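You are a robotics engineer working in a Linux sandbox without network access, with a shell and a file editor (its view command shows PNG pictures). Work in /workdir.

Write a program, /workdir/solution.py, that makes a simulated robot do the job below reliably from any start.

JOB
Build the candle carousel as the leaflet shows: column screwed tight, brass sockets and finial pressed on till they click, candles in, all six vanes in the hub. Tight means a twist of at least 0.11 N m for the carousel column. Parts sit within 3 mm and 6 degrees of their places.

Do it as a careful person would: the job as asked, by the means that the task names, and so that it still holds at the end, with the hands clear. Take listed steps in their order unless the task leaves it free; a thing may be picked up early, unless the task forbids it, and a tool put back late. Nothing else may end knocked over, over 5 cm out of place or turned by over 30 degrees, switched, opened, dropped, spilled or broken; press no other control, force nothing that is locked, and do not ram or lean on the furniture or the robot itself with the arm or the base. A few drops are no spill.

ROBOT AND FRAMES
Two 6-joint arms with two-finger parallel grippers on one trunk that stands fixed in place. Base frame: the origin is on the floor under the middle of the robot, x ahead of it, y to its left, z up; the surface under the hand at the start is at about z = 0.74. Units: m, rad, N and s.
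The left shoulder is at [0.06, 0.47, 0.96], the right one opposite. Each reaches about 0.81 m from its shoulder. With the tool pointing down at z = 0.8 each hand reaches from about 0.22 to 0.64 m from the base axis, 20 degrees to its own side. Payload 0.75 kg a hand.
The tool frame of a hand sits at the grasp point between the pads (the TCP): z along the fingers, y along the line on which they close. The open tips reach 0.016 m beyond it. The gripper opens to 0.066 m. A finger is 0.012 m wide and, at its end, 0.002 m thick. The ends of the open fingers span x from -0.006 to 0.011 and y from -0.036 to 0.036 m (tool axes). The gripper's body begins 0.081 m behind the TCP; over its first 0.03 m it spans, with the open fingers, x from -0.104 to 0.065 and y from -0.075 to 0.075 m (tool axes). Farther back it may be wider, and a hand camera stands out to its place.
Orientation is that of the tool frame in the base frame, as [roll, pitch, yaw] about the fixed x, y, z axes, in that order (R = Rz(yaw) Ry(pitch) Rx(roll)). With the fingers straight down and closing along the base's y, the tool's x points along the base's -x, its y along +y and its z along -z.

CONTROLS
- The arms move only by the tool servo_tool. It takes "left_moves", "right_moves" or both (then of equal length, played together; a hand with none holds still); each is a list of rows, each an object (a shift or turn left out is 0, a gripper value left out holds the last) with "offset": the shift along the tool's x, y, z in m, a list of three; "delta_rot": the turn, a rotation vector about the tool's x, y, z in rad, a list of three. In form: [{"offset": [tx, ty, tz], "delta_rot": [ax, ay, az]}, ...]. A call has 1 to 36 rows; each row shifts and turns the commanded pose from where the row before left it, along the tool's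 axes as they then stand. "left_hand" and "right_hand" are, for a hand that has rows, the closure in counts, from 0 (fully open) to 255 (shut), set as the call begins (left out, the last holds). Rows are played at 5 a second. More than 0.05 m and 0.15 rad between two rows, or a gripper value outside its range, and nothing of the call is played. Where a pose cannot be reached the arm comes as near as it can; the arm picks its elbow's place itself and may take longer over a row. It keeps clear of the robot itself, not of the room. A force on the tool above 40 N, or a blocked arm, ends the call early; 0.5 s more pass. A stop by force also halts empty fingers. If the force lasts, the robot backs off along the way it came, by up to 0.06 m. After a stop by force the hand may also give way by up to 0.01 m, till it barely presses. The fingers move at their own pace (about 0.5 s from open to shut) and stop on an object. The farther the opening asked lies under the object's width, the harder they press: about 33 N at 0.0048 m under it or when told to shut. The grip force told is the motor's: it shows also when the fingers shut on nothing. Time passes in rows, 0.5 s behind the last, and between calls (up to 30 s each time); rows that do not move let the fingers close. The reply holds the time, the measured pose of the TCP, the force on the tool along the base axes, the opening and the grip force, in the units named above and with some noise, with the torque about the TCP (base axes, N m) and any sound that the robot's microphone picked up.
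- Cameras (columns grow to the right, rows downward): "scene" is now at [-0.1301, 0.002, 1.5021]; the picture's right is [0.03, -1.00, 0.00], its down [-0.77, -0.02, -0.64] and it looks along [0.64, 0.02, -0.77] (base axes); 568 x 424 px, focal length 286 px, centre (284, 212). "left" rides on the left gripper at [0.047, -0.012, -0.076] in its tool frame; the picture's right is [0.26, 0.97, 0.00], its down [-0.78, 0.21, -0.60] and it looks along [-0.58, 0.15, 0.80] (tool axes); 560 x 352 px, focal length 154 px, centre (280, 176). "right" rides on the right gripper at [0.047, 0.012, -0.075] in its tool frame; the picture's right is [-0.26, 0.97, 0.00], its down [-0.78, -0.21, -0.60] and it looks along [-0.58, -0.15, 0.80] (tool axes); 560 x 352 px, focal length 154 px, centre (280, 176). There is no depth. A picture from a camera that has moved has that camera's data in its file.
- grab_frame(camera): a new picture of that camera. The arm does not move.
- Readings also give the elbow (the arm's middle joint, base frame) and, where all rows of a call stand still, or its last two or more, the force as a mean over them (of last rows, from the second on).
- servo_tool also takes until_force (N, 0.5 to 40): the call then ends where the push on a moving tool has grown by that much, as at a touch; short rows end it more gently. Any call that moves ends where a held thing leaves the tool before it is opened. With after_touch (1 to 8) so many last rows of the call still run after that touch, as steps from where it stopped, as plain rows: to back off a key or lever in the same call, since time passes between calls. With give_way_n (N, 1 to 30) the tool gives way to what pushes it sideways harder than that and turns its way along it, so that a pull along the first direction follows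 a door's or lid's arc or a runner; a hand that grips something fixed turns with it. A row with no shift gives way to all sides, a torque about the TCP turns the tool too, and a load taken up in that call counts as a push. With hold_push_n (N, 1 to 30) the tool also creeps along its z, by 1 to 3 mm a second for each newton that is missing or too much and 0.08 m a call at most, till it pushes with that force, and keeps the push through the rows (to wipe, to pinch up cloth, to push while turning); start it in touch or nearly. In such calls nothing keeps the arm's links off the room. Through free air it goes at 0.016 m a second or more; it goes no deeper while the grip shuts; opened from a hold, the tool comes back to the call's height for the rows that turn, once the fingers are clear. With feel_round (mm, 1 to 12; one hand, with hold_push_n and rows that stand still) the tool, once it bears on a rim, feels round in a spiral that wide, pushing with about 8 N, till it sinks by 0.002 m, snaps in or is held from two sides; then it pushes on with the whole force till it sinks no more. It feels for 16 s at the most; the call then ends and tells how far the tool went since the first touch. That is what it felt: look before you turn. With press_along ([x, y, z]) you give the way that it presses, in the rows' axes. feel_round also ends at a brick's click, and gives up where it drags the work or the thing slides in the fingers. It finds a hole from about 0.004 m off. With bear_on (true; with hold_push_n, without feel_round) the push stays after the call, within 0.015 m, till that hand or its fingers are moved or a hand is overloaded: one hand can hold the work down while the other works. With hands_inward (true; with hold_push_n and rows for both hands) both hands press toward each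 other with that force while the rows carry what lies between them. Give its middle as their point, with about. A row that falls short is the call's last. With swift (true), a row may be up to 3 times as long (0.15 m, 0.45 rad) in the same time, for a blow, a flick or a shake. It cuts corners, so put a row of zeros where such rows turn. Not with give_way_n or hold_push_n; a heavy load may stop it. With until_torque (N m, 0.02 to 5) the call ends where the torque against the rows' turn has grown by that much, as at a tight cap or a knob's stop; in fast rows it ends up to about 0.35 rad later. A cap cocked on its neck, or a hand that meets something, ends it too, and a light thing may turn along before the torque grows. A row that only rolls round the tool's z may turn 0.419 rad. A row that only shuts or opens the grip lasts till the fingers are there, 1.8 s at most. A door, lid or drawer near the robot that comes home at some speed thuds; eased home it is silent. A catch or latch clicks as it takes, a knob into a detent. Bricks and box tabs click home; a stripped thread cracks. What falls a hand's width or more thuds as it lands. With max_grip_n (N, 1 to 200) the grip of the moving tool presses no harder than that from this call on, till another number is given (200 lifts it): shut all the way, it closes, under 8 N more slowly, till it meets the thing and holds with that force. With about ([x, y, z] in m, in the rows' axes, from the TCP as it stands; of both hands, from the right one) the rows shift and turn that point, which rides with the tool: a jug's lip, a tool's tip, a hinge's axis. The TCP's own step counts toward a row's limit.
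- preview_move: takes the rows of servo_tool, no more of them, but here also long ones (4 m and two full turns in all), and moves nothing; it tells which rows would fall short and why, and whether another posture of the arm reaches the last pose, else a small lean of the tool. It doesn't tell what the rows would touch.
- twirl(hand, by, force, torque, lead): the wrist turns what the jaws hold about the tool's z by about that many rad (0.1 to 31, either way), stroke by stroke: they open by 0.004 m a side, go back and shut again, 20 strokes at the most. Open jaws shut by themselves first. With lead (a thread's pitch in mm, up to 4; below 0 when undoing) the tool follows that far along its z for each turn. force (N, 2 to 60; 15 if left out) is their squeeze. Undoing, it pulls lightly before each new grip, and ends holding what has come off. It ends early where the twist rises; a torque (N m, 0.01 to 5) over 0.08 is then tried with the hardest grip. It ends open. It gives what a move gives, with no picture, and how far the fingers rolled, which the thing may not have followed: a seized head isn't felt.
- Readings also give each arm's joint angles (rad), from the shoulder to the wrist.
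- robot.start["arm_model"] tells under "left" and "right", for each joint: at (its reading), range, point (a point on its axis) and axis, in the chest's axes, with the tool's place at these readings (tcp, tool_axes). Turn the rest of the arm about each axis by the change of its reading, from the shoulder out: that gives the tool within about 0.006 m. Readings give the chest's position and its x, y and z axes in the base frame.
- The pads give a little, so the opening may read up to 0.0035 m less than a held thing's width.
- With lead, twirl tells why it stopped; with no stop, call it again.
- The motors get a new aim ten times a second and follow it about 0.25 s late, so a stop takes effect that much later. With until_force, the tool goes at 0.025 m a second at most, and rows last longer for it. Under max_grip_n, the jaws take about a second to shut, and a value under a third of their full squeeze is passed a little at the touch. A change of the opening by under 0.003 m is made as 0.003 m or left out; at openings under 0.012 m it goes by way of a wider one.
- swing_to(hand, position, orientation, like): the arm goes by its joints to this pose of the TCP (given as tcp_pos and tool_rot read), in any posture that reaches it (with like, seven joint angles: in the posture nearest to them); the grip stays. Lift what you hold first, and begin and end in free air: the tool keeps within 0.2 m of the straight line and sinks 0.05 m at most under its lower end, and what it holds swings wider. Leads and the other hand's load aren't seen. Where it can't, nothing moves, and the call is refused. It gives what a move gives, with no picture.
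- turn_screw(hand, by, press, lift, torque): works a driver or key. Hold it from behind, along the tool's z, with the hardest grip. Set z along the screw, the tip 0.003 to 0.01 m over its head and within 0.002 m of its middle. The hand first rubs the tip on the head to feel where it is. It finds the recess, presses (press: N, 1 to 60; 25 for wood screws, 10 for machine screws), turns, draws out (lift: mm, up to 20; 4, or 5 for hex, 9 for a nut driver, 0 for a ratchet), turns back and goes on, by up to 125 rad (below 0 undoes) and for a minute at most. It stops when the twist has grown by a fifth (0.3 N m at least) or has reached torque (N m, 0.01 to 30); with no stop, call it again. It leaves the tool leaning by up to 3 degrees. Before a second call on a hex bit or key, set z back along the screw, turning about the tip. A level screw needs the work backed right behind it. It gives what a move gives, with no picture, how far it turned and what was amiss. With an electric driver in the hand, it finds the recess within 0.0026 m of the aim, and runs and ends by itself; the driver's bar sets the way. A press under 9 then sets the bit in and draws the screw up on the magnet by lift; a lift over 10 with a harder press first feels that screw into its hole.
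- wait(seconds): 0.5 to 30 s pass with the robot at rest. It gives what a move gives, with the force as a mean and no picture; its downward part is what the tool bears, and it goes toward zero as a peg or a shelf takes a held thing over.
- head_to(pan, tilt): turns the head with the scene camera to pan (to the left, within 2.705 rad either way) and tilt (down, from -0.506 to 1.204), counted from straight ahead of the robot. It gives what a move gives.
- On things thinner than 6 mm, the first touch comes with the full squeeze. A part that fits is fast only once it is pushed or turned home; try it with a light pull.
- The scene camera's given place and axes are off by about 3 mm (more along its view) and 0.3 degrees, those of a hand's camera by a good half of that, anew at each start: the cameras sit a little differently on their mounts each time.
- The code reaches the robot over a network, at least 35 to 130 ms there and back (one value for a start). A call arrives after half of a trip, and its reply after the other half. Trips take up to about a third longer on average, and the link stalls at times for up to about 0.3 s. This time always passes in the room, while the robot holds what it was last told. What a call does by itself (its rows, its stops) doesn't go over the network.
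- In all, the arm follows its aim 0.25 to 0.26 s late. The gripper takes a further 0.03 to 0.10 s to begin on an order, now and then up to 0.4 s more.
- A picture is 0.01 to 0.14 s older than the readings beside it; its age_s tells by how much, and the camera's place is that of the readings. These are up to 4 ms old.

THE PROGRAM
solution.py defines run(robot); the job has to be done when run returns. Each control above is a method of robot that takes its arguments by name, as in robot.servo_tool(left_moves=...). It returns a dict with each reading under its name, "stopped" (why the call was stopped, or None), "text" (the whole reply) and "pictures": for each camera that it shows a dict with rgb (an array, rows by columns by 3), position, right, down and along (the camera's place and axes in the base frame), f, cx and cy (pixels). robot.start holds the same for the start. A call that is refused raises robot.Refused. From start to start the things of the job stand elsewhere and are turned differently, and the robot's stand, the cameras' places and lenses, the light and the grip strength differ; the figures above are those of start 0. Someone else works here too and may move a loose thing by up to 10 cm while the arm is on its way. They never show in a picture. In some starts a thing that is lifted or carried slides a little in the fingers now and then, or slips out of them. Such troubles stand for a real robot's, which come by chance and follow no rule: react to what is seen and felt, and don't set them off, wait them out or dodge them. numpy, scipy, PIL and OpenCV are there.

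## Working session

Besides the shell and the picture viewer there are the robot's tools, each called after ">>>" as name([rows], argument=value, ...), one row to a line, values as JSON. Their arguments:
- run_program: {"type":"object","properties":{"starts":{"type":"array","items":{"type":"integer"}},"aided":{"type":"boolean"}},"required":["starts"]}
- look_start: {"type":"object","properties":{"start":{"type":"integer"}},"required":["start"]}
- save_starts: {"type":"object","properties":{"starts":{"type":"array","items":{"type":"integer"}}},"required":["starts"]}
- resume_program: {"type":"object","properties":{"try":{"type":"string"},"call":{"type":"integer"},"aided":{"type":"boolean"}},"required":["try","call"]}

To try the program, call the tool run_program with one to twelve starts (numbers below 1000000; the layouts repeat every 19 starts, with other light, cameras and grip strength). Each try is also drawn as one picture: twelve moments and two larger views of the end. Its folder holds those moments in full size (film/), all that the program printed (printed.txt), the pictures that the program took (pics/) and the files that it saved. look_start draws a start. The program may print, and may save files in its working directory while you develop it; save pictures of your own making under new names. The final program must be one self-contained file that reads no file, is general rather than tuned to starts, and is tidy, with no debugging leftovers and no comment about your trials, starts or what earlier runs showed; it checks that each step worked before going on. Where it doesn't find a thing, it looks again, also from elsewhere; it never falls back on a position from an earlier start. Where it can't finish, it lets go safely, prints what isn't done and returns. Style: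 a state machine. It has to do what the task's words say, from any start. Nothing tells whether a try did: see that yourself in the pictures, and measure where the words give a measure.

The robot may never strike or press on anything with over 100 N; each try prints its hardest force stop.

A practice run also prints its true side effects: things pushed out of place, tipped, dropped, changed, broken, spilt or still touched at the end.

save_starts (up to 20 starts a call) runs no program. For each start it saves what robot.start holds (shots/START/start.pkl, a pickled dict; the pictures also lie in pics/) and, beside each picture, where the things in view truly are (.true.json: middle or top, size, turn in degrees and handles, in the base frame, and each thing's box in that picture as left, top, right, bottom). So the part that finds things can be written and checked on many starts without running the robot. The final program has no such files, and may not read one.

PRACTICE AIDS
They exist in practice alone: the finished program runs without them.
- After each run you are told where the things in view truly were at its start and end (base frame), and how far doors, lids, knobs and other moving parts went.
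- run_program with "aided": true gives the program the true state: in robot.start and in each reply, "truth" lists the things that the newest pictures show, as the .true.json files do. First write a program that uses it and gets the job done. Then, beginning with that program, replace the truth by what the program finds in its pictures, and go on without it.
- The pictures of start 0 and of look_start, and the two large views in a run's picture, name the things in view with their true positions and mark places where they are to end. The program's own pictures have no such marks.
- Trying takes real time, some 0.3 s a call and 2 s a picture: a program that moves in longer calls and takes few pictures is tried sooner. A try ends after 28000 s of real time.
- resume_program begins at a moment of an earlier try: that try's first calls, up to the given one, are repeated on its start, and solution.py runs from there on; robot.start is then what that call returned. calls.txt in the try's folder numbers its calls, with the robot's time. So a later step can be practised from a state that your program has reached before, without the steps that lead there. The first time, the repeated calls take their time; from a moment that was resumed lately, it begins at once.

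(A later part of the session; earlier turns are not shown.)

```bash
cd /workdir/dev; cat m3_shape.py m4_world.py m5_parts.py
```

```text
# ------------------------------------------------------------------ shapes

def ring(radius, z, count=32, centre=(0.0, 0.0), phase=0.0):
    a = phase + 2 * np.pi * np.arange(count) / count
    return np.c_[centre[0] + radius * np.cos(a), centre[1] + radius * np.sin(a), np.full(count, float(z))]


def lathe(*profile, **options):
    """Corners of a convex turned piece, from (radius, z) pairs."""
    return np.vstack([ring(r, z, **options) for r, z in profile])


def box(xs, ys, zs):
    return np.array(list(itertools.product(xs, ys, zs)), float)


def planes_of(corners):
    equations = ConvexHull(corners).equations
    return equations[np.unique(equations.round(5) + 0.0, axis=0, return_index=True)[1]]


def ray_spans(planes, eye, rays):
    """Where the rays eye + t * ray enter and leave a convex piece."""
    room = -(planes[:, :3] @ eye + planes[:, 3])
    rate = rays @ planes[:, :3].T
    t = room / np.where(abs(rate) < 1e-12, 1e-12, rate)
    return np.where(rate < -1e-12, t, -np.inf).max(-1), np.where(rate >= -1e-12, t, np.inf).min(-1)


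class Field:
    """Signed distance to a set of convex pieces (m), tabulated out to a reach."""

    def __init__(self, pieces, step, reach):
        corners = np.vstack(pieces)
        self.low, self.step = corners.min(0) - reach, step
        solid = np.zeros(np.ceil((np.ptp(corners, axis=0) + 2 * reach) / step).astype(int) + 1, bool)
        for piece in pieces:
            block = tuple(slice(int(a), int(b) + 2) for a, b in zip(*(np.array([piece.min(0), piece.max(0)]) - self.low) / step))
            cells = np.moveaxis(np.mgrid[block], 0, -1) * step + self.low
            inside = np.ones(cells.shape[:-1], bool)
            for plane in planes_of(piece):
                inside &= cells @ plane[:3] + plane[3] < 0.45 * step
            solid[block] |= inside
        table = ndimage.distance_transform_edt(~solid) - np.maximum(ndimage.distance_transform_edt(solid) - 1, 0)
        self.table = np.minimum(table * step, reach).astype(np.float32)

    def __call__(self, points):
        index = [np.clip(((points[..., k] - self.low[k]) / self.step + 0.5).astype(np.int32), 0, n - 1)
                 for k, n in enumerate(self.table.shape)]
        return self.table[tuple(index)]


def skin(pieces, spacing):
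    """Points spread over the surfaces of convex pieces."""
    points = []
    for piece in pieces:
        for a, b, c in piece[ConvexHull(piece).simplices]:
            n = int(max(norm(b - a), norm(c - a), norm(c - b)) / spacing * 1.5) + 1
            i, j = np.nonzero(np.add.outer(np.arange(n + 1), np.arange(n + 1)) <= n)
            points.append(a + np.outer(i / n, b - a) + np.outer(j / n, c - a))
    points = np.vstack(list(pieces) + points)
    return points[np.unique(np.rint(points / spacing), axis=0, return_index=True)[1]]


class Shape:
    """Convex pieces (material, corners in mm) and the rims of holes, sampled along their edges.
    It looks the same at `order` turns about its z axis; at every turn if that is 0."""

    def __init__(self, pieces, rims=(), spacing=1.5, order=0):
        self.order = order
        self.pieces = [np.asarray(corners) / 1000 for _, corners in pieces]
        self.materials = [material for material, _ in pieces]
        self.planes = [planes_of(p) for p in self.pieces]
        self.corners = np.vstack(self.pieces)
        self.middle = (self.corners.min(0) + self.corners.max(0)) / 2
        self.radius = norm(self.corners - self.middle).max()
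        edges = []
        for k, piece in enumerate(self.pieces):
            hull = ConvexHull(piece)
            for i, j in zip(*np.nonzero(hull.neighbors > np.arange(len(hull.neighbors))[:, None])):
                n1, n2 = hull.equations[i, :3], hull.equations[hull.neighbors[i, j], :3]
                if n1 @ n2 < 0.99995:
                    edges.append((*piece[np.delete(hull.simplices[i], j)], n1, n2, k))
        for loop, normal in rims:
            loop = np.asarray(loop) / 1000
            edges += [(a, b, normal, normal, -1) for a, b in zip(loop, np.roll(loop, -1, 0))]
        rows, due = [], 0.5
        for a, b, n1, n2, k in edges:
            due += norm(b - a) * 1000 / spacing
            count, due = int(due), due % 1
            rows += [(*(a + (b - a) * (i + 0.5) / count), *unit(b - a), *n1, *n2, k) for i in range(count)]
        rows = np.array(rows)
        self.points, self.tangents, self.n1, self.n2 = np.split(rows[:, :12], 4, axis=1)
        self.owner = rows[:, 12].astype(int)
        self.crease = (np.sum(self.n1 * self.n2, 1) < 0.8) | (self.owner < 0)
        self.margin = 0.002 * spacing
        self.skin = skin(self.pieces, self.margin)

    def probes(self):
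        """Points just inside and just outside the edges, their materials and their signed weights."""
        out, names = unit(self.n1 + self.n2), np.array(self.materials)[self.owner]
        outside = self.points + 1.3 * self.margin * out
        fit = (self.owner >= 0) & names.astype(bool) & (self.depth_outside(outside) > 0.6 * self.margin)
        groups = [np.flatnonzero(fit & (names == name)) for name in sorted(set(names[fit]))]
        shares = np.sqrt([len(group) for group in groups])
        keep = np.concatenate([np.random.default_rng(0).choice(group, int(70 * share / shares.sum()))
                               for group, share in zip(groups, shares)])
        return (np.vstack([(self.points - 0.7 * self.margin * out)[keep], outside[keep]]), np.tile(names[keep], 2),
                np.repeat([1, -1], len(keep)) / len(keep))

    def field(self):
        return Field(self.pieces, max(0.001, self.radius / 50), 0.03)

    def outline(self, eye):
        """Edge samples seen from the eye (shape's frame): indices, outward ways, outer or not."""
        sight = eye - self.points
        front1, front2 = np.sum(self.n1 * sight, 1) > 0, np.sum(self.n2 * sight, 1) > 0
        index = np.flatnonzero((front1 != front2) | (self.crease & front1))
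        outer = (front1 != front2)[index]
        out = unit(np.cross(self.tangents[index], sight[index]))
        out *= np.where(np.sum(out * (self.n1 + self.n2)[index], 1) < 0, -1, 1)[:, None]
        rays = self.points[index] + 1e-4 * out - eye
        slack = 4e-4 / norm(rays)
        seen = np.ones(len(index), bool)
        for k, planes in enumerate(self.planes):
            enter, leave = ray_spans(planes, eye, rays)
            hit = (enter < leave) & (leave > 0) & (self.owner[index] != k)
            seen &= ~(hit & (enter < 1 - slack))
            outer &= ~hit
        return index[seen], out[seen], outer[seen]

    def hides(self, T, eye, points):
        """Which base-frame points this shape at T hides from the eye."""
        back = inv(T)
        eye = apply(back, eye)
        rays = apply(back, points) - eye
        along = np.clip((rays @ (self.middle - eye)) / np.sum(rays * rays, -1), 0, 1)
        near = np.flatnonzero(norm(eye + rays * along[:, None] - self.middle) < self.radius)
        hidden = np.zeros(len(rays), bool)
        for planes in self.planes if len(near) else ():
            enter, leave = ray_spans(planes, eye, rays[near])
            hidden[near] |= (enter < leave) & (leave > 0) & (enter < 1 - 6e-4 / norm(rays[near]))
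        return hidden

    def depth_outside(self, points):
        """About how far points (shape's frame) lie outside it; below zero inside."""
        return np.min([(points @ p[:, :3].T + p[:, 3]).max(-1) for p in self.planes], 0)


# ------------------------------------------------------------ edge fitting

COLOUR_AXES = np.array([[0.3, 0.4, 0.3], [1.3, -1.3, 0.0], [0.6, 0.6, -1.2]], np.float32)


def smoothed(view, blur):
    if blur not in view.cache:
        view.cache[blur] = cv2.GaussianBlur(view.rgb.astype(np.float32) @ COLOUR_AXES.T, (0, 0), blur)
    return view.cache[blur]


def seen_edges(shape, T, view, others=(), most=160):
    """The shape's visible edge samples: places, pixels, pixel normals, weights and outer flags."""
    index, out, outer = shape.outline(apply(inv(T), view.eye))
    keep = np.unique(np.linspace(0, len(index) - 1, min(most, len(index))).astype(int))
    index, out, outer = index[keep], out[keep], outer[keep]
    X = apply(T, shape.points[index])
    pixel, depth = view.project(X)
    along = view.project(X + 1e-4 * shape.tangents[index] @ T[:3, :3].T)[0] - pixel
    normal = unit(along[:, ::-1] * [1, -1])
    outward = view.project(X + 1e-4 * out @ T[:3, :3].T)[0] - pixel
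    normal *= np.where(np.sum(normal * outward, 1) < 0, -1, 1)[:, None]
    good = view.sees(pixel, depth)
    for other, where in others:
        good &= ~other.hides(where, view.eye, X)
    weight = np.minimum(1, norm(along) * depth / (1e-4 * view.f)) * np.where(outer | (shape.owner[index] < 0), 1, 0.4)
    return X[good], pixel[good], normal[good], weight[good], outer[good]


def edge_strength(before, after):
    """Colour step between two samples, for the brightness there."""
    return norm(after - before) / (25 + 0.25 * (before[..., 0] + after[..., 0]))


def nearest_edges(view, pixel, normal, reach):
    """For each sample, the offset along its normal to the likeliest edge, and that edge's worth."""
    steps = np.arange(-np.ceil(2 * reach) - 3, np.ceil(2 * reach) + 3.5) / 2
    side = normal[:, None, ::-1] * [0.7, -0.7]
    line = pixel[:, None] + steps[:, None] * normal[:, None]
    image = smoothed(view, 0.6)
    profile = (sample(image, line + side) + sample(image, line - side)) / 2
    slope = norm(profile[:, 3:] - profile[:, :-3])
    strength = edge_strength(profile[:, :-3], profile[:, 3:])[:, 1:-1]
    left, middle, right = slope[:, :-2], slope[:, 1:-1], slope[:, 2:]
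    offset = steps[2:-3] + 0.25 + 0.25 * (left - right) / np.minimum(left - 2 * middle + right, -1e-6)
    worth = np.where((middle >= left) & (middle > right), strength ** 2 / (strength ** 2 + 0.22 ** 2), 0)
    best = np.arange(len(pixel)), (worth * np.exp(-(offset / reach) ** 2)).argmax(1)
    return np.clip(offset[best], -reach, reach), worth[best]


class Fit:
    """A pose with how well the pictures bear it out (0 to 1) and how much of it was seen."""

    def __init__(self, T, score, seen, information):
        self.T, self.score, self.seen, self.information = T, score, seen, information


def edge_terms(parts, centre, view, others, width):
    """Normal equations for shifting and turning (shape, pose) parts about a centre onto a view's
    edges, and how much of their outline matches out of how much."""
    H, b, match = np.zeros((6, 6)), np.zeros(6), np.zeros(2)
    for k, (shape, T) in enumerate(parts):
        X, pixel, normal, weight, _ = seen_edges(shape, T, view, list(others) + parts[:k] + parts[k + 1:])
        if len(X) < 4:
            continue
        offset, worth = nearest_edges(view, pixel, normal, width)
        depth = (X - view.eye) @ view.T[:3, 2]
        slope = (pixel - view.centre) / view.f
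        push = (np.c_[normal, -np.sum(normal * slope, 1)] * (view.f / depth)[:, None]) @ view.T[:3, :3].T
        J = np.c_[push, np.cross(X - centre, push)]
        weight = weight * min(1.0, np.ptp(pixel, axis=0).sum() * 2.0 / len(X))
        w = weight * worth / (1 + (offset / (0.45 * width)) ** 2) / (0.8 * width) ** 2
        H += (J.T * w) @ J
        b += J.T @ (w * offset)
        match += np.sum(weight * worth * np.exp(-(offset / 0.9) ** 2)), weight.sum()
    return H, b, match


def refine(shape, T, views, others=(), riders=(), reach=(4, 3, 2, 1.5, 1.2), spread=(0.01, 0.2)):
    """Pull a shape, with its riders (shape, place), onto the pictures' edges. It moves about its
    middle; `spread` (m and rad, one figure each or one for each base axis) holds it to the first guess."""
    first, stiffness = T, np.diag(np.repeat(spread, 6 // len(spread)) ** -2.0)
    for step, width in enumerate(tuple(reach) + (reach[-1],)):
        centre, parts = apply(T, shape.middle), [(shape, T)] + [(rider, T @ place) for rider, place in riders]
        H, b, (hit, total) = map(sum, zip(*(edge_terms(parts, centre, view, others, width) for view in views)))
        if step == len(reach):
            return Fit(T, hit / (total + 1e-6), total, H)
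        away = np.r_[centre - apply(first, shape.middle), rotvec(T @ inv(first))]
        move = np.linalg.solve(H + stiffness, b - stiffness @ away)
        T = shift(move[:3]) @ turned(T, move[3:], centre)


def polish(rig, views, bodies):
    """Calibrate further on the edges of level bodies: things that lie at a known height."""
    first, prior = rig.errors(), 0.15 * rig.information + np.diag(rig.SPREAD ** -2)
    stiffness = np.diag(np.array([0.05, 0.05, 0.0003, 0.0003, 0.0003, 0.2]) ** -2)
    heights = [body[0].T[2, 3] for body in bodies]
    for width in (10, 8, 6, 5, 4, 3, 2.5, 2, 1.5, 1.5, 1.2, 1.2):
        shifts, turns = rig.rates(views)
        H, b, terms = prior.copy(), prior @ (first - rig.errors()), []
        for body, height in zip(bodies, heights):
            T = body[0].T
            own, mixed = stiffness.copy(), np.zeros((6, len(first)))
            pull = stiffness @ np.r_[0, 0, height - T[2, 3], arc(T[:3, 2], EZ)]
            for view, d_eye, d_turn in zip(views, shifts, turns):
                Hv, bv, _ = edge_terms([(thing.shape, thing.T) for thing in body], T[:3, 3], view, (), width)
                D = -np.c_[d_eye + np.cross(d_turn, T[:3, 3] - view.eye), d_turn].T
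                own, mixed, pull = own + Hv, mixed + Hv @ D, pull + bv
                H, b = H + D.T @ Hv @ D, b + D.T @ bv
            terms.append(np.linalg.solve(own, np.c_[pull, mixed]))
            H, b = H - mixed.T @ terms[-1][:, 1:], b - mixed.T @ terms[-1][:, 0]
        change = np.linalg.solve(H, b)
        rig.adopt(rig.errors() + change, views)
        for body, term in zip(bodies, terms):
            move = term[:, 0] - term[:, 1:] @ change
            body[0].place = shift(move[:3]) @ turned(body[0].T, move[3:])

# --------------------------------------------------------------- clearance

def slabs(*layers):
    return np.vstack([box(xs, ys, (z,)) for z, xs, ys in layers])


class Gripper:
    """The hand's bulk in its tool frame; a finger is given from its tip's inner face outward."""

    TIP = np.array([0.003, 0.0, 0.016])
    WIDEST = 0.066
    FINGER = slabs((16, (-1.2, 7.2), (0, 1.8)), (-50, (-21, 27), (7, 10)), (-33, (-14, 17), (28,)),
                   (-44, (-14, 17), (35,)), (-78, (-16, 20), (9, 30))) / 1000
    BODY = [p / 1000 for p in (
        box((-20, 32), (-77, 77), (-102, -77)),
        slabs((-72, (46, 58), (-24, 24)), (-82, (30, 66), (-24, 24)), (-94, (30, 58), (-24, 24))),
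        slabs((-94, (-102, -92), (-25, 25)), (-120, (-113, -40), (-25, 25)), (-140, (-80, -40), (-25, 25))),
        box((-42, 20), (-27, 27), (-135, -86)), lathe((43, -135), (43, -225), count=12))]
    FOREARM = 0.04

    def __init__(self):
        self.finger, self.body = Field([self.FINGER], 0.001, 0.03), Field(self.BODY, 0.003, 0.04)
        self.finger_planes = planes_of(self.FINGER)
        self.bulk = np.vstack(self.BODY)

    def fingers(self, opening):
        return [(self.FINGER + [0, opening / 2, 0]) * [1, side, 1] for side in (-1, 1)]

    def finger_gap(self, local, opening):
        return self.finger(np.stack([local[..., 0], abs(local[..., 1]) - opening / 2, local[..., 2]], -1))

    def finger_depths(self, view, seat):
        """For each pixel of a hand camera, the depth at which a finger hides what lies beyond."""
        height, width = view.rgb.shape[:2]
        pixels = np.stack(np.meshgrid(np.arange(0.5, width, 2), np.arange(0.5, height, 2)), -1)
        rays = np.dstack([(pixels - view.centre) / view.f, np.ones(pixels.shape[:2])]) @ seat[:3, :3].T
        depth = np.full(pixels.shape[:2], np.inf, np.float32)
        for side in (-1, 1):
            mirror = np.array([1, side, 1])
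            enter, leave = ray_spans(self.finger_planes, seat[:3, 3] * mirror - [0, view.opening / 2, 0], rays * mirror)
            depth = np.where((enter < leave) & (leave > 0), np.minimum(depth, enter), depth)
        depth[-12:] = 0
        return cv2.resize(ndimage.minimum_filter(depth, 3).astype(np.float32), (width, height), interpolation=cv2.INTER_NEAREST)

# ------------------------------------------------------------------- parts

def vane_blade():
    outline = [(36.3, 7.6), (92.5, 18.7), (99.3, 15.85), (103.7, 9.35)]
    flat = np.array([(x, side * y, z) for x, y in outline for side in (-1, 1) for z in (-1.45, 1.45)])
    return apply(shift(0, 0, 5.9) @ turn(0, np.radians(28.5)), flat)


TABLE_HEIGHT, MAT_THICKNESS, MAT_HALF = 0.74, 0.010, np.array([0.16, 0.39])
PIN_PLACES = [pose((0.062 * np.cos(a), 0.062 * np.sin(a), 0.018)) for a in np.pi / 4 + np.arange(4) * np.pi / 2]
VANE_PLACES = [turn(2, a) @ shift(0.01635, 0, 0.02) for a in np.arange(6) * np.pi / 3]
DROOP = turn(1, np.radians(3))
RACK_PLACES = {'vane': [shift(x, y, 0.0145) @ DROOP for x in (-0.135, 0.02) for y in (0.17, 0.245, 0.32)],
               'candle': [shift(x, -0.33, 0.0) for x in (-0.105, -0.035, 0.035, 0.105)]}
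SQUARE = np.array([[1, 1, 0], [-1, 1, 0], [-1, -1, 0], [1, -1, 0]])

SHAPES = {
    'foot': Shape([('dark', lathe((85, 0), (85, 13.6), (80.8, 18), count=72)),
                   ('brass', lathe((3.9, 18), (3.9, 28.5), (2.8, 29.7), count=12))]
                  + [('brass', lathe((2.8, 18), (3.0, 23), (2.0, 24.2), count=12, centre=1000 * T[:2, 3]))
                     for T in PIN_PLACES], spacing=2.5, order=4),
    'column': Shape([('wood', lathe((15, 0), (15, 14), (11, 20))), ('wood', lathe((11, 20), (11, 95))),
                     ('wood', lathe((11, 95), (13.7, 102), (9, 110))), ('wood', lathe((9, 110), (9, 138))),
                     ('brass', lathe((8, 138), (8, 140))), (None, lathe((2.25, 140), (2.25, 179), (1, 180.3), count=12))],
                    [(ring(4, 0, 16), -EZ)], 2.0),
    'socket': Shape([('brass', lathe((9, 0), (9, 8))), ('brass', lathe((9, 7), (15, 9.3), (15, 10.3))),
                     ('brass', lathe((9.85, 10.3), (9.85, 24.9)))],
                    [(ring(6.8, 24.9), EZ), (ring(3.1, 0, 16), -EZ)], 1.0),
    'candle': Shape([('red', lathe((6.5, 0), (6.5, 61), (1.8, 71), count=24)), (None, lathe((0.9, 71), (0.9, 79), count=6))]),
    'hub': Shape([('dark', lathe((27.55, 0), (27.55, 20), count=6, phase=np.pi / 6))],
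                 [(apply(T, SQUARE * 0.0039) * 1000, EZ) for T in VANE_PLACES] + [(ring(2.2, 20, 16), EZ)], 1.2, order=6),
    'vane': Shape([('cream', vane_blade()), ('wood', box((-4.4, 39.7), (-4.9, 4.9), (0, 11.5))),
                   ('wood', box((-4, 4), (-4, 4), (-13, 0)))], order=1),
    'finial': Shape([('brass', lathe((7.6, 0), (7.6, 15.3), (6.15, 19), (2.35, 24), (0.4, 26)))],
                    [(ring(3.2, 0, 16), -EZ)], 1.0),
    'mat': Shape([('green', box((-160, 160), (-390, 390), (-10, 0)))], spacing=8),
    'racks': Shape([('wood', box((x - 12.5, x + 12.5), (157.5, 332.5), (0, 14))) for x in (-135, 20)]
                   + [('wood', box((-125, 125), (-349, -311), (0, 16))), ('wood', lathe((3, 0), (3, 10), count=8, centre=(108, -151)))],
                   spacing=2.5),
    'leaflet': Shape([('cream', slabs((1.5, (0, 150), (-210, 210)), (261, (150,), (-210, 210))))], spacing=6),
    'other kit': Shape([(None, box((72, 300), (430, 750), (-10, 0))), (None, box((130, 300), (445, 750), (0, 130)))], spacing=7),
    'trunk': Shape([(None, box((145, 175), (-700, 700), (760, 840)))], spacing=10),
}


class Thing:
    """A part or fixture, loose at a pose or riding at a place on its host."""

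    def __init__(self, kind, place, host=None):
        self.kind, self.shape, self.place, self.host = kind, SHAPES[kind], place, host

    @property
    def T(self):
        return self.place if self.host is None else self.host.T @ self.place

    @property
    def middle(self):
        return apply(self.T, self.shape.middle)


def heights(mat, points):
    """How high points lie over the table, or over the mat at its pose."""
    local = apply(inv(mat), points)
    return local[..., 2] + MAT_THICKNESS * ((abs(local[..., 0]) > MAT_HALF[0]) | (abs(local[..., 1]) > MAT_HALF[1]))


class Space:
    """The room around the things, as they stand at one moment."""

    def __init__(self, gripper, mat, things):
        self.gripper, self.mat = gripper, mat.T
        points = [apply(mat.T, mat.shape.points)] + [apply(t.T, t.shape.skin) for t in things if t is not mat]
        self.points = np.vstack(points).astype(np.float32)
        self.tall = self.points[self.points[:, 2] > self.mat[2, 3] + 0.06]

    def part_gap(self, shape, T):
        near = self.points[norm(self.points - apply(T, shape.middle).astype(np.float32)) < shape.radius + 0.03]
        return shape.field(apply(inv(T), near)).min(initial=0.03)

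    def gaps(self, chain, postures, opening, load=None):
        """The least clearance of the arm, and of a load (shape, pose in the tool), at each posture."""
        outline = np.vstack(self.gripper.fingers(opening))
        for elbow, wrist, tool in zip(*chain.frames(postures)):
            local = (self.points - tool[:3, 3].astype(np.float32)) @ tool[:3, :3].astype(np.float32)
            local = local[(abs(local[:, 0] + 0.02) < 0.13) & (abs(local[:, 1]) < 0.11) & (abs(local[:, 2] + 0.1) < 0.16)]
            link = wrist[:3, 3] - elbow[:3, 3]
            along = np.clip((self.tall - elbow[:3, 3]) @ link / (link @ link), 0, 1)
            gap = min(self.gripper.finger_gap(local, opening).min(initial=0.03),
                      self.gripper.body(local).min(initial=0.04) - 0.004,
                      norm(self.tall - elbow[:3, 3] - along[:, None] * link).min(initial=1) - Gripper.FOREARM - 0.01,
                      heights(self.mat, apply(tool, outline)).min() + 0.002,
                      heights(self.mat, apply(tool, self.gripper.bulk)).min() - 0.004)
            if load is not None:
                shape, T = load[0], tool @ load[1]
                gap = min(gap, self.part_gap(shape, T), heights(self.mat, apply(T, shape.corners)).min())
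            yield gap
```

```bash
cd /workdir/dev; cat m6_arm.py m7_way.py dv.py
```

```text
# -------------------------------------------------------------------- arms

class Arm:
    """Moves one arm in true joint angles, allowing for reading errors and the joints' play."""

    STIFFNESS = np.array([43.0, 265.0, 227.0, 60.0, 60.0, 10.0])
    SCATTER = np.array([0.7, 3.0, 4.0, 2.0, 2.5, 2.0]) / 1000
    JOINT_SETS = np.array(list(itertools.product((0, 1), repeat=6)))

    def __init__(self, robot, hand, rig, gripper):
        self.robot, self.hand, self.rig, self.gripper = robot, hand, rig, gripper
        self.chain = rig.chain[hand]
        self.play = np.array([[-3, -32, -9, -7, -9, -7], [3, -4, 4, 7, 5, 7]]) / 1000
        self.heading, self.lag = np.zeros(6), np.zeros(6)
        self.depths, self.sample = {}, robot.start['pictures'][hand]
        self.note(robot.start)
        self.aim, self.goal = read_pose(robot.start, hand), self.q

    def note(self, reply):
        self.reply = reply
        self.readings = read_joints(reply, self.hand)
        self.opening = reply[self.hand + '_gripper_width']
        self.force = np.array(reply.get(self.hand + '_mean force', reply[self.hand + '_ft_force']))
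        return reply

    @property
    def T(self):
        return self.chain.correction(self.readings) @ read_pose(self.reply, self.hand)

    @property
    def q(self):
        rough = self.readings + self.chain.offsets(self.readings)
        fine = self.chain.inverse_near(self.T, rough)
        return fine if np.all(abs(fine - rough) < 0.01) else rough

    @property
    def seat(self):
        return self.chain.seat @ pose(self.chain.error[6:9], self.chain.error[9:12])

    def lens(self, picture=None):
        """A view of this hand's camera that knows what the fingers now hide."""
        view = View(self.hand, picture or self.sample, self.readings, round(self.opening / 5e-4) * 5e-4)
        if view.opening not in self.depths:
            self.depths = dict(list(self.depths.items())[-5:])
            self.depths[view.opening] = self.gripper.finger_depths(view, self.seat)
        view.near = self.depths[view.opening]
        return view

    def look(self):
        view = self.lens(self.robot.grab_frame(camera=self.hand)['pictures'][self.hand])
        view.T, view.tool = self.rig.true_camera(view), self.T
        return view

    def rows(self, aims):
        """Rows that take the commanded pose through these true joint angles."""
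        rows = []
        for T in self.chain.forward(aims - self.chain.offsets(aims)):
            start = self.aim
            count = int(max(norm(T[:3, 3] - start[:3, 3]) / 0.048, norm(rotvec(T @ inv(start))) / 0.147)) + 1
            for k in range(count):
                step = inv(self.aim) @ blend(start, T, (k + 1) / count)
                offset, spin = step[:3, 3].round(4), rotvec(step).round(3)
                self.aim = self.aim @ pose(offset, spin)
                rows.append({'offset': offset.tolist(), 'delta_rot': spin.tolist()})
        return rows

    def send(self, rows, opening=None, **options):
        if opening is not None:
            options[self.hand + '_hand'] = int(np.clip(np.interp(opening, [0, 0.0015, 0.066], [255, 252, 0]), 0, 255))
        for first in range(0, len(rows), 36):
            self.note(self.robot.servo_tool(**{self.hand + '_moves': rows[first:first + 36]}, **options))
            if self.reply['stopped']:
                self.aim, self.goal = read_pose(self.reply, self.hand), self.q
                break
        return self.reply

    def rest(self, count=1, **options):
        return self.send([{'offset': [0, 0, 0]}] * count, **options)

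    def follow(self, path, trim=0.0, rest=0, **options):
        """Run along true joint angles through free air, leading each joint by its play."""
        aims, run = [], np.zeros(6)
        for q in path:
            step = q - self.goal
            heading = np.where(abs(step) > 0.0015, np.sign(step), self.heading)
            run = np.where(heading == self.heading, run, 0) + abs(step)
            self.heading, self.goal = heading, q
            self.lag = self.play.mean(0) + 0.45 * heading * np.ptp(self.play, axis=0) + trim
            aims.append(q + self.lag)
        reply = self.send(self.rows(np.array(aims)) + [{'offset': [0, 0, 0]}] * rest, **options)
        lag = aims[-1] - self.q
        if not reply['stopped'] and np.all(abs(lag) < 0.08) and not np.any(trim):
            for j in np.flatnonzero(run > 0.06):
                edge = int(self.heading[j] > 0)
                self.play[edge, j] += 0.4 * (lag[j] - self.play[edge, j])
        return reply

    def line(self, A, B, step=0.02):
        """True joint angles along the straight way between two poses."""
        count = int(max(norm(B[:3, 3] - A[:3, 3]) / step, norm(rotvec(B @ inv(A))) / 0.12)) + 1
        return self.chain.inverse(np.array([blend(A, B, (k + 1) / count) for k in range(count)]))

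    def sweep(self, a, b):
        """True joint angles along the straight way between two postures."""
        fine = a + np.linspace(0, 1, 41)[:, None] * (b - a)
        T = self.chain.forward(fine)
        cost = np.maximum(norm(np.diff(T[:, :3, 3], axis=0)) / 0.04, norm(rotvec(T[1:] @ inv(T[:-1]))) / 0.135)
        cost = np.r_[0, np.cumsum(np.maximum(cost, abs(b - a).max() / 40 / 0.16) + 1e-9)]
        count = int(cost[-1]) + 1
        return a + np.interp(np.arange(1, count + 1) / count * cost[-1], cost, np.linspace(0, 1, 41))[:, None] * (b - a)

    def glide(self, T, step=0.02, **options):
        return self.follow(self.line(self.chain.forward(self.goal), T, step), **options)

    def rates(self, point):
        """How a point of the tool frame moves and turns with each joint (6 x 6)."""
        T, moved = self.chain.forward(self.q), self.chain.forward(self.q + 1e-6 * np.eye(6))
        return np.c_[apply(moved, point) - apply(T, point), rotvec(moved @ inv(T))].T / 1e-6

    def nudge(self, change, load=0.0, rest=2):
        """Change some joints a little; the others get aims in the middle of their play, which holds them."""
        before, heading = self.q, np.sign(change)
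        self.lag = self.play.mean(0) + 0.5 * heading * np.ptp(self.play, axis=0)
        aim = before + change + self.lag + load
        self.send(self.rows(aim[None]) + [{'offset': [0, 0, 0]}] * rest)
        self.goal, self.heading = self.q, heading
        return self.q - before

    def settle(self, T, point=Gripper.TIP, within=(0.0004, 0.0012, 0.015), tries=10):
        """Bring a point of the tool frame onto its mark at T, within (across, up, turn)."""
        weight = 1 / np.repeat(within, (2, 1, 3))
        for attempt in range(tries + 1):
            miss = np.r_[apply(T, point) - apply(self.T, point), rotvec(T @ inv(self.T))] * weight
            if max(norm(miss[:2]), abs(miss[2]), norm(miss[3:])) < 1 or attempt == tries:
                break
            J = self.rates(point) * weight[:, None] * self.SCATTER
            options = J * self.JOINT_SETS[:, None]
            across = np.swapaxes(options, 1, 2)
            changes = np.linalg.solve(across @ options + 0.003 * np.eye(6), (across @ miss)[..., None])[..., 0]
            cost = norm(changes @ J.T - miss) ** 2 + 0.003 * norm(changes) ** 2 + 0.3 * self.JOINT_SETS @ np.sum(J * J, 0)
            change = (changes * self.JOINT_SETS)[1 + cost[1:].argmin()] * self.SCATTER
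            short = change - self.nudge(change)
            for j in np.flatnonzero(change):
                self.play[int(change[j] > 0), j] += 0.4 * np.clip(short[j], -3 * self.SCATTER[j], 3 * self.SCATTER[j])
        self.tries = attempt
        return miss / weight

    def bear(self, T, force=(0, 0, 0), point=Gripper.TIP, steps=2, rest=1, **options):
        """Go on to T with the lag that the joints now have, bearing on a point with a force."""
        q = self.chain.inverse(T)
        rates = (apply(self.chain.forward(q + 1e-5 * np.eye(6)), point) - apply(T, point)) / 1e-5
        before = self.chain.inverse_near(self.aim, self.readings)
        before = before + self.chain.offsets(before)
        aim = q + self.lag + rates @ np.asarray(force, float) / self.STIFFNESS
        self.goal = q
        aims = before + np.linspace(0, 1, steps + 1)[1:, None] * (aim - before)
        return self.send(self.rows(aims) + [{'offset': [0, 0, 0]}] * rest, **options)

    def resync(self):
        """Make the commanded pose known again, after calls that have shifted it by themselves."""
        q = self.q + self.play.mean(0)
        q = q - self.chain.offsets(q)
        self.aim, self.goal = self.chain.forward(q), self.q
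        self.note(self.robot.swing_to(hand=self.hand, position=self.aim[:3, 3].tolist(), like=np.insert(q, 2, 0).tolist(),
                                      orientation=Rotation.from_matrix(self.aim[:3, :3]).as_euler('xyz').tolist()))

# ------------------------------------------------------ routes and lookouts

def strain(chain, q):
    """How awkward postures are; infinite where the arm cannot take them."""
    with np.errstate(invalid='ignore'):
        cost = (np.maximum(0, 0.9 - q[..., 2]) / 0.45) ** 2 + (np.maximum(0, 0.6 - q[..., 4]) / 0.3) ** 2 \
            + (np.maximum(0, q[..., 4] - 1.8) / 0.3) ** 2 + 0.3 * np.maximum(0, abs(q[..., 3]) - 1.2) ** 2 \
            + (np.maximum(0, q[..., 2] - 2.4) / 0.3) ** 2 + 0.02 * q[..., 5] ** 2
        fine = chain.allowed(q, 0.04) & (q[..., 2] > 0.42) & (q[..., 4] > 0.22) & (abs(q[..., 0]) < 1.9)
    return np.where(fine, cost, np.inf)


def route(arm, space, goal, load, rng, margin=0.022):
    """Postures to pass on a clear way to a goal posture; None if there is none."""
    chain, start = arm.chain, arm.goal
    ends = list(space.gaps(chain, np.array([start, goal]), arm.opening, load))
    leads = np.array([0.55, 0.55, 0.35, 0.12, 0.2, 0.11])

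    def lengths(stops):
        return norm(np.diff(stops, axis=0) * leads)

    def slack(stops):
        marks = np.r_[0, np.cumsum(lengths(stops) + 1e-9)]
        along = rng.permutation(np.arange(0.006, marks[-1], 0.012))
        postures = np.array([np.interp(along, marks, joint) for joint in stops.T]).T
        needs = np.minimum(margin, np.minimum(ends[0] + 0.12 * along, ends[1] + 0.12 * (marks[-1] - along)) - 0.003)
        return all(gap >= need for gap, need in zip(space.gaps(chain, postures, arm.opening, load), needs))

    ways = [np.array([start, goal])]
    for size in np.linspace(0.05, 1, 160):
        vias = [q + size * rng.uniform([-.35, -.9, -.1, 0, 0, 0], [.35, -.1, .7, 0, 0, 0]) for q in (start, goal)]
        vias = [np.clip(q, chain.LOW + 0.15, chain.HIGH - 0.05) for q in vias]
        ways.append(np.array([start] + [vias, vias, vias[:1], vias[1:]][rng.integers(4)] + [goal]))
    return next((way[1:] for way in sorted(ways, key=lambda way: lengths(way).sum()) if slack(way)), None)


def sight(arm, tools, targets):
    """For tool poses, the targets' offsets from the camera and whether it would see them."""
    cameras = tools @ arm.seat
    local = apply(inv(cameras), targets)
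    lens = arm.lens()
    pixels = local[..., :2] / np.maximum(local[..., 2:], 1e-3) * lens.f + lens.centre
    inside = np.all(abs(pixels - lens.centre) < lens.centre - 12, -1)
    return targets - cameras[:, None, :3, 3], inside & lens.sees(pixels, local[..., 2])


def lookouts(arm, space, targets, count, rng, lowest, margin=0.03):
    """Postures whose pictures together cover the targets, in a short order."""
    chain, n = arm.chain, 2500
    aims = targets[rng.integers(len(targets), size=n)]
    radial = np.arctan2(*(aims - chain.shoulder)[:, 1::-1].T)
    tools = hand_pose(aims, radial + rng.uniform(-1, 1, n), rng.uniform(0, 0.75, n), rng.uniform(-np.pi, np.pi, n))
    rays = unit(np.c_[rng.uniform(-0.7, 0.7, n), rng.uniform(-0.9, -0.2, n), np.ones(n)]) * rng.uniform(0.17, 0.36, (n, 1))
    tools = tools @ shift(-apply(arm.seat, rays))
    postures = chain.inverse(tools)
    keep = (strain(chain, postures) < 1.0) & (tools[:, 2, 3] > lowest)
    tools, postures = tools[keep], postures[keep]
    offsets, seen = sight(arm, tools, targets)
    detail = seen * np.maximum(0, -unit(offsets)[..., 2]) ** 2 * (0.2 / np.maximum(norm(offsets), 0.2)) ** 2
    covered, chosen, open_ = np.full(len(targets), 0.15), [], np.ones(len(tools), bool)
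    while len(chosen) < count and open_.any():
        best = np.where(open_, np.sum(1 / covered - 1 / (covered + detail), 1), -1).argmax()
        open_[best] = False
        if next(space.gaps(chain, postures[best][None], arm.opening)) >= margin:
            open_ &= norm(tools[:, :3, 3] - tools[best, :3, 3]) > 0.04
            covered += detail[best]
            chosen.append(postures[best])
    order = [arm.goal]
    while chosen:
        order.append(chosen.pop(int(np.argmin(norm((np.array(chosen) - order[-1]) * [3, 3, 2, 1, 1, 1])))))
    return order[1:]
"""dev helpers"""
import sys; sys.path.insert(0,'/workdir/dev')
from lib import *
import lib, pickle, time, os, json
from sheet import sheet
from rp import calls
exec(open('/workdir/dev/rec.py').read())
class State: pass
class Replay:
    class Refused(Exception): pass
    def __init__(s,run): s.C=calls(run); s.start=s.C[0][2]; s.n=0
    def __getattr__(s,name):
        def call(**k):
            s.n+=1; n,kk,r=s.C[s.n]; assert n==name,(n,name); return r
        return call
def save(S,path='state.pkl'):
    keep=[(a.robot,a.gripper,a.depths) for a in S.arms.values()]
    S.n=S.arms['left'].robot.n
    for a in S.arms.values(): a.robot=a.gripper=None; a.depths={}
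    for v in S.V: v.cache={}
    pickle.dump(S,open(path,'wb')); print('saved',path,'at call',S.n)
    for a,k in zip(S.arms.values(),keep): a.robot,a.gripper,a.depths=k
def load(robot,path):
    S=pickle.load(open(path if path[0]=='/' else '/workdir/runs/'+path,'rb')); g=Gripper()
    if robot is not None: robot=Recorder(robot,S.n)
    for a in S.arms.values(): a.robot,a.gripper=robot,g
    return robot,S
def draw(view,items,scale=3,centre=None,size=60):
    """overlay of (shape,T) on a crop"""
    c=view.project(apply(items[0][1],items[0][0].middle) if centre is None else centre)[0]
    M=np.array([[scale,0,scale*(size-c[0])],[0,scale,scale*(size-c[1])]],float)
    im=cv2.warpAffine(view.rgb,M,(int(2*size*scale),)*2,flags=cv2.INTER_CUBIC)
    for k,(sh,T) in enumerate(items):
        X,px,*_=seen_edges(sh,T,view,[o for j,o in enumerate(items) if j!=k],most=300)
        for p in px@M[:,:2].T+M[:,2]: cv2.circle(im,tuple(np.rint(p*16).astype(int)),10,[(0,255,255),(255,0,255),(0,255,0),(80,80,255)][k%4],-1,cv2.LINE_AA,4)
    return im
def ypr(T): return deg(Rotation.from_matrix(T[:3,:3]).as_euler('ZYX'))
def show(T): return f'{mm(T[:3,3])} ypr{ypr(T)}'
def truth(run,n=0):
    return json.load(open(f'/workdir/shots/{run}/pics/000_scene.true.json'))['things']
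def travel(arm,T,height=0.93,**k):
    cur=arm.chain.forward(arm.goal); up=cur.copy(); up[2,3]=max(cur[2,3],height); over=T.copy(); over[2,3]=max(T[2,3],height)
    path=np.vstack([arm.line(cur,up),arm.sweep(arm.chain.inverse(up),arm.chain.inverse(over)),arm.line(over,T)])
    assert np.all(arm.chain.allowed(path)),path
    return arm.follow(path,**k)
def azimuth(arm,p): d=np.asarray(p)-arm.chain.shoulder; return np.arctan2(d[1],d[0])
PAD=np.array([0.003,0,0.012])
FLAT=np.diag([.01**-2,.01**-2,.002**-2,.01**-2,.01**-2,.1**-2])
def pick(S,arm,name,T,G,width,squeeze=None,back=0.03,tag=''):
    """T part pose, G grasp pose in the part's frame"""
    sh=SHAPES[name]; W=T@G
    travel(arm,W@shift(0,0,-0.06),rest=2,opening=min(0.066,width+0.03)); v1=arm.look()
    arm.glide(W@shift(0,0,-0.03),rest=2); v2=arm.look()
    f=refine(sh,T,[v1,v2]+[v for v in S.V if v.camera==arm.hand],stiffness=FLAT if name in('socket','candle','hub') else None); print('refit',show(f.T),f.score); T2=f.T
    if name in('socket','candle'): T2=shift(T2[:3,3]-T[:3,3])@T
    W=T2@G
    print('miss',mm(arm.arrive(W@shift(0,0,-back),W,0.001)))
    v3=arm.look()
    arm.rest(5,opening=0,**({'max_grip_n':squeeze} if squeeze else {})); print('width',arm.opening,arm.reply[arm.hand+'_grip_force'])
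    H=inv(arm.T)@T2
    arm.glide(shift(0,0,0.04)@W,rest=2); v4=arm.look()
    f=refine(sh,arm.T@H,[v4],spread=(0.002,0.05)); print('held',show(H),'->',show(inv(arm.T)@f.T),f.score)
    ims=[draw(v1,[(sh,T2)]),draw(v2,[(sh,T2)]),draw(v3,[(sh,T2)]),draw(v4,[(sh,f.T)])]
    sheet(ims,4,f'pick{tag}.png')
    return H,inv(arm.T)@f.T
def status(arm,H,goal,tag=''):
    P=arm.T@H; print(tag,'n',arm.robot.n,'off',mm(P[:3,3]-goal[:3,3]),'tilt',deg(rotvec(P@inv(goal))),'F',arm.force,'w',arm.opening)
def raised(arm,T,height):
    for inward in (0,.01,.02,.04,.06,.1):
        U=T.copy(); dz=max(0,height-T[2,3]); U[2,3]+=dz; U[:2,3]+=unit((arm.chain.shoulder-T[:3,3])[:2])*inward
        q=arm.chain.inverse(U)
        if arm.chain.allowed(q) and q[2]>0.45: return U
    return T
def travel(arm,T,height=0.93,**k):
    cur=arm.chain.forward(arm.goal); up=raised(arm,cur,height); over=raised(arm,T,height)
    path=np.vstack([arm.line(cur,up),arm.sweep(arm.chain.inverse(up),arm.chain.inverse(over)),arm.line(over,T)])
    assert np.all(arm.chain.allowed(path)),path
    return arm.follow(path,**k)
class Fake:
    """kinematics only"""
    class Refused(Exception): pass
        S=pickle.load(open('/workdir/runs/'+path,'rb')); s.arms=S.arms; s.pic=calls('010_start6')[0][2]['pictures']
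        s.start=dict(S.arms['left'].reply); s.r={}; s.T={}
        for h,a in S.arms.items(): s.r.update({k:v for k,v in a.reply.items() if k.startswith(h)}); s.T[h]=a.aim
        s.r.update(t=0,text='',stopped=None,pictures={})
    def put(s,h):
        c=s.arms[h].chain; q=c.inverse(s.T[h]); assert np.all(np.isfinite(q)) and np.all(q>c.LOW-.06) and np.all(q<c.HIGH+.06),q
        s.r.update({h+'_tcp_pos':s.T[h][:3,3].tolist(),h+'_tool_rot':Rotation.from_matrix(s.T[h][:3,:3]).as_euler('xyz').tolist(),h+'_joint angles':np.insert(q,2,0).tolist()})
    def servo_tool(s,**k):
        for h in HANDS:
            for row in k.get(h+'_moves',[]): s.T[h]=s.T[h]@pose(row.get('offset',[0,0,0]),row.get('delta_rot',[0,0,0])); s.put(h)
        return dict(s.r)
    def swing_to(s,hand,position,orientation,like=None):
        s.T[hand]=pose(position,Rotation.from_euler('xyz',orientation).as_rotvec()); s.put(hand); return dict(s.r)
    def grab_frame(s,camera):
        p=dict(s.pic[camera]); p['rgb']=p['rgb']*0
        if camera!='scene':
            C=s.T[camera]@s.arms[camera].chain.seat; p.update(position=C[:3,3],right=C[:3,0],down=C[:3,1],along=C[:3,2])
        return {'pictures':{camera:p}}
    def __getattr__(s,name): return lambda **k: dict(s.r)
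def where(r,*names):
    for t in r.get('truth',[]) or []:
        if any(n in t['name'] for n in names): print('   truth',t['name'],t['centre'],'yaw',t['yaw'],'tilt',t['tilt'])
def peck(arm,W,p,touch,off=(0,0),tag=''):
    """W: seated tool pose; p: part's mouth in the tool frame; returns height reached"""
    U=shift(off[0],off[1],touch)@W; mark=apply(W,p)
    def at(): return apply(arm.T,p)-mark
    way=arm.rates(p)[:3,1]; way=way/way[2]
    if at()[2]<touch+.001: d=np.zeros(6); d[1]=(touch+.003-at()[2])/arm.rates(p)[2,1]; arm.nudge(d)
    arm.settle(shift(way*.0025)@U,p,(0.0004,0.0012,0.015)); o=[at()]; n=arm.tries
    for k in range(2):
        d=np.zeros(6); d[1]=(touch-.002-.001*k-at()[2])/arm.rates(p)[2,1]; arm.nudge(d); o.append(at())
    print(tag,'aim',mm(off),'n',n,*[mm(x) for x in o],'F',arm.force)
    return o[-1][2]
import glob
def surveys(): return sorted([p.split('/')[-2] for p in glob.glob('/workdir/runs/02[67]_start*/state.pkl')],key=lambda r:int(r.split('start')[1]))
def true_things(run): return truth(int(run.split('start')[1]))
```

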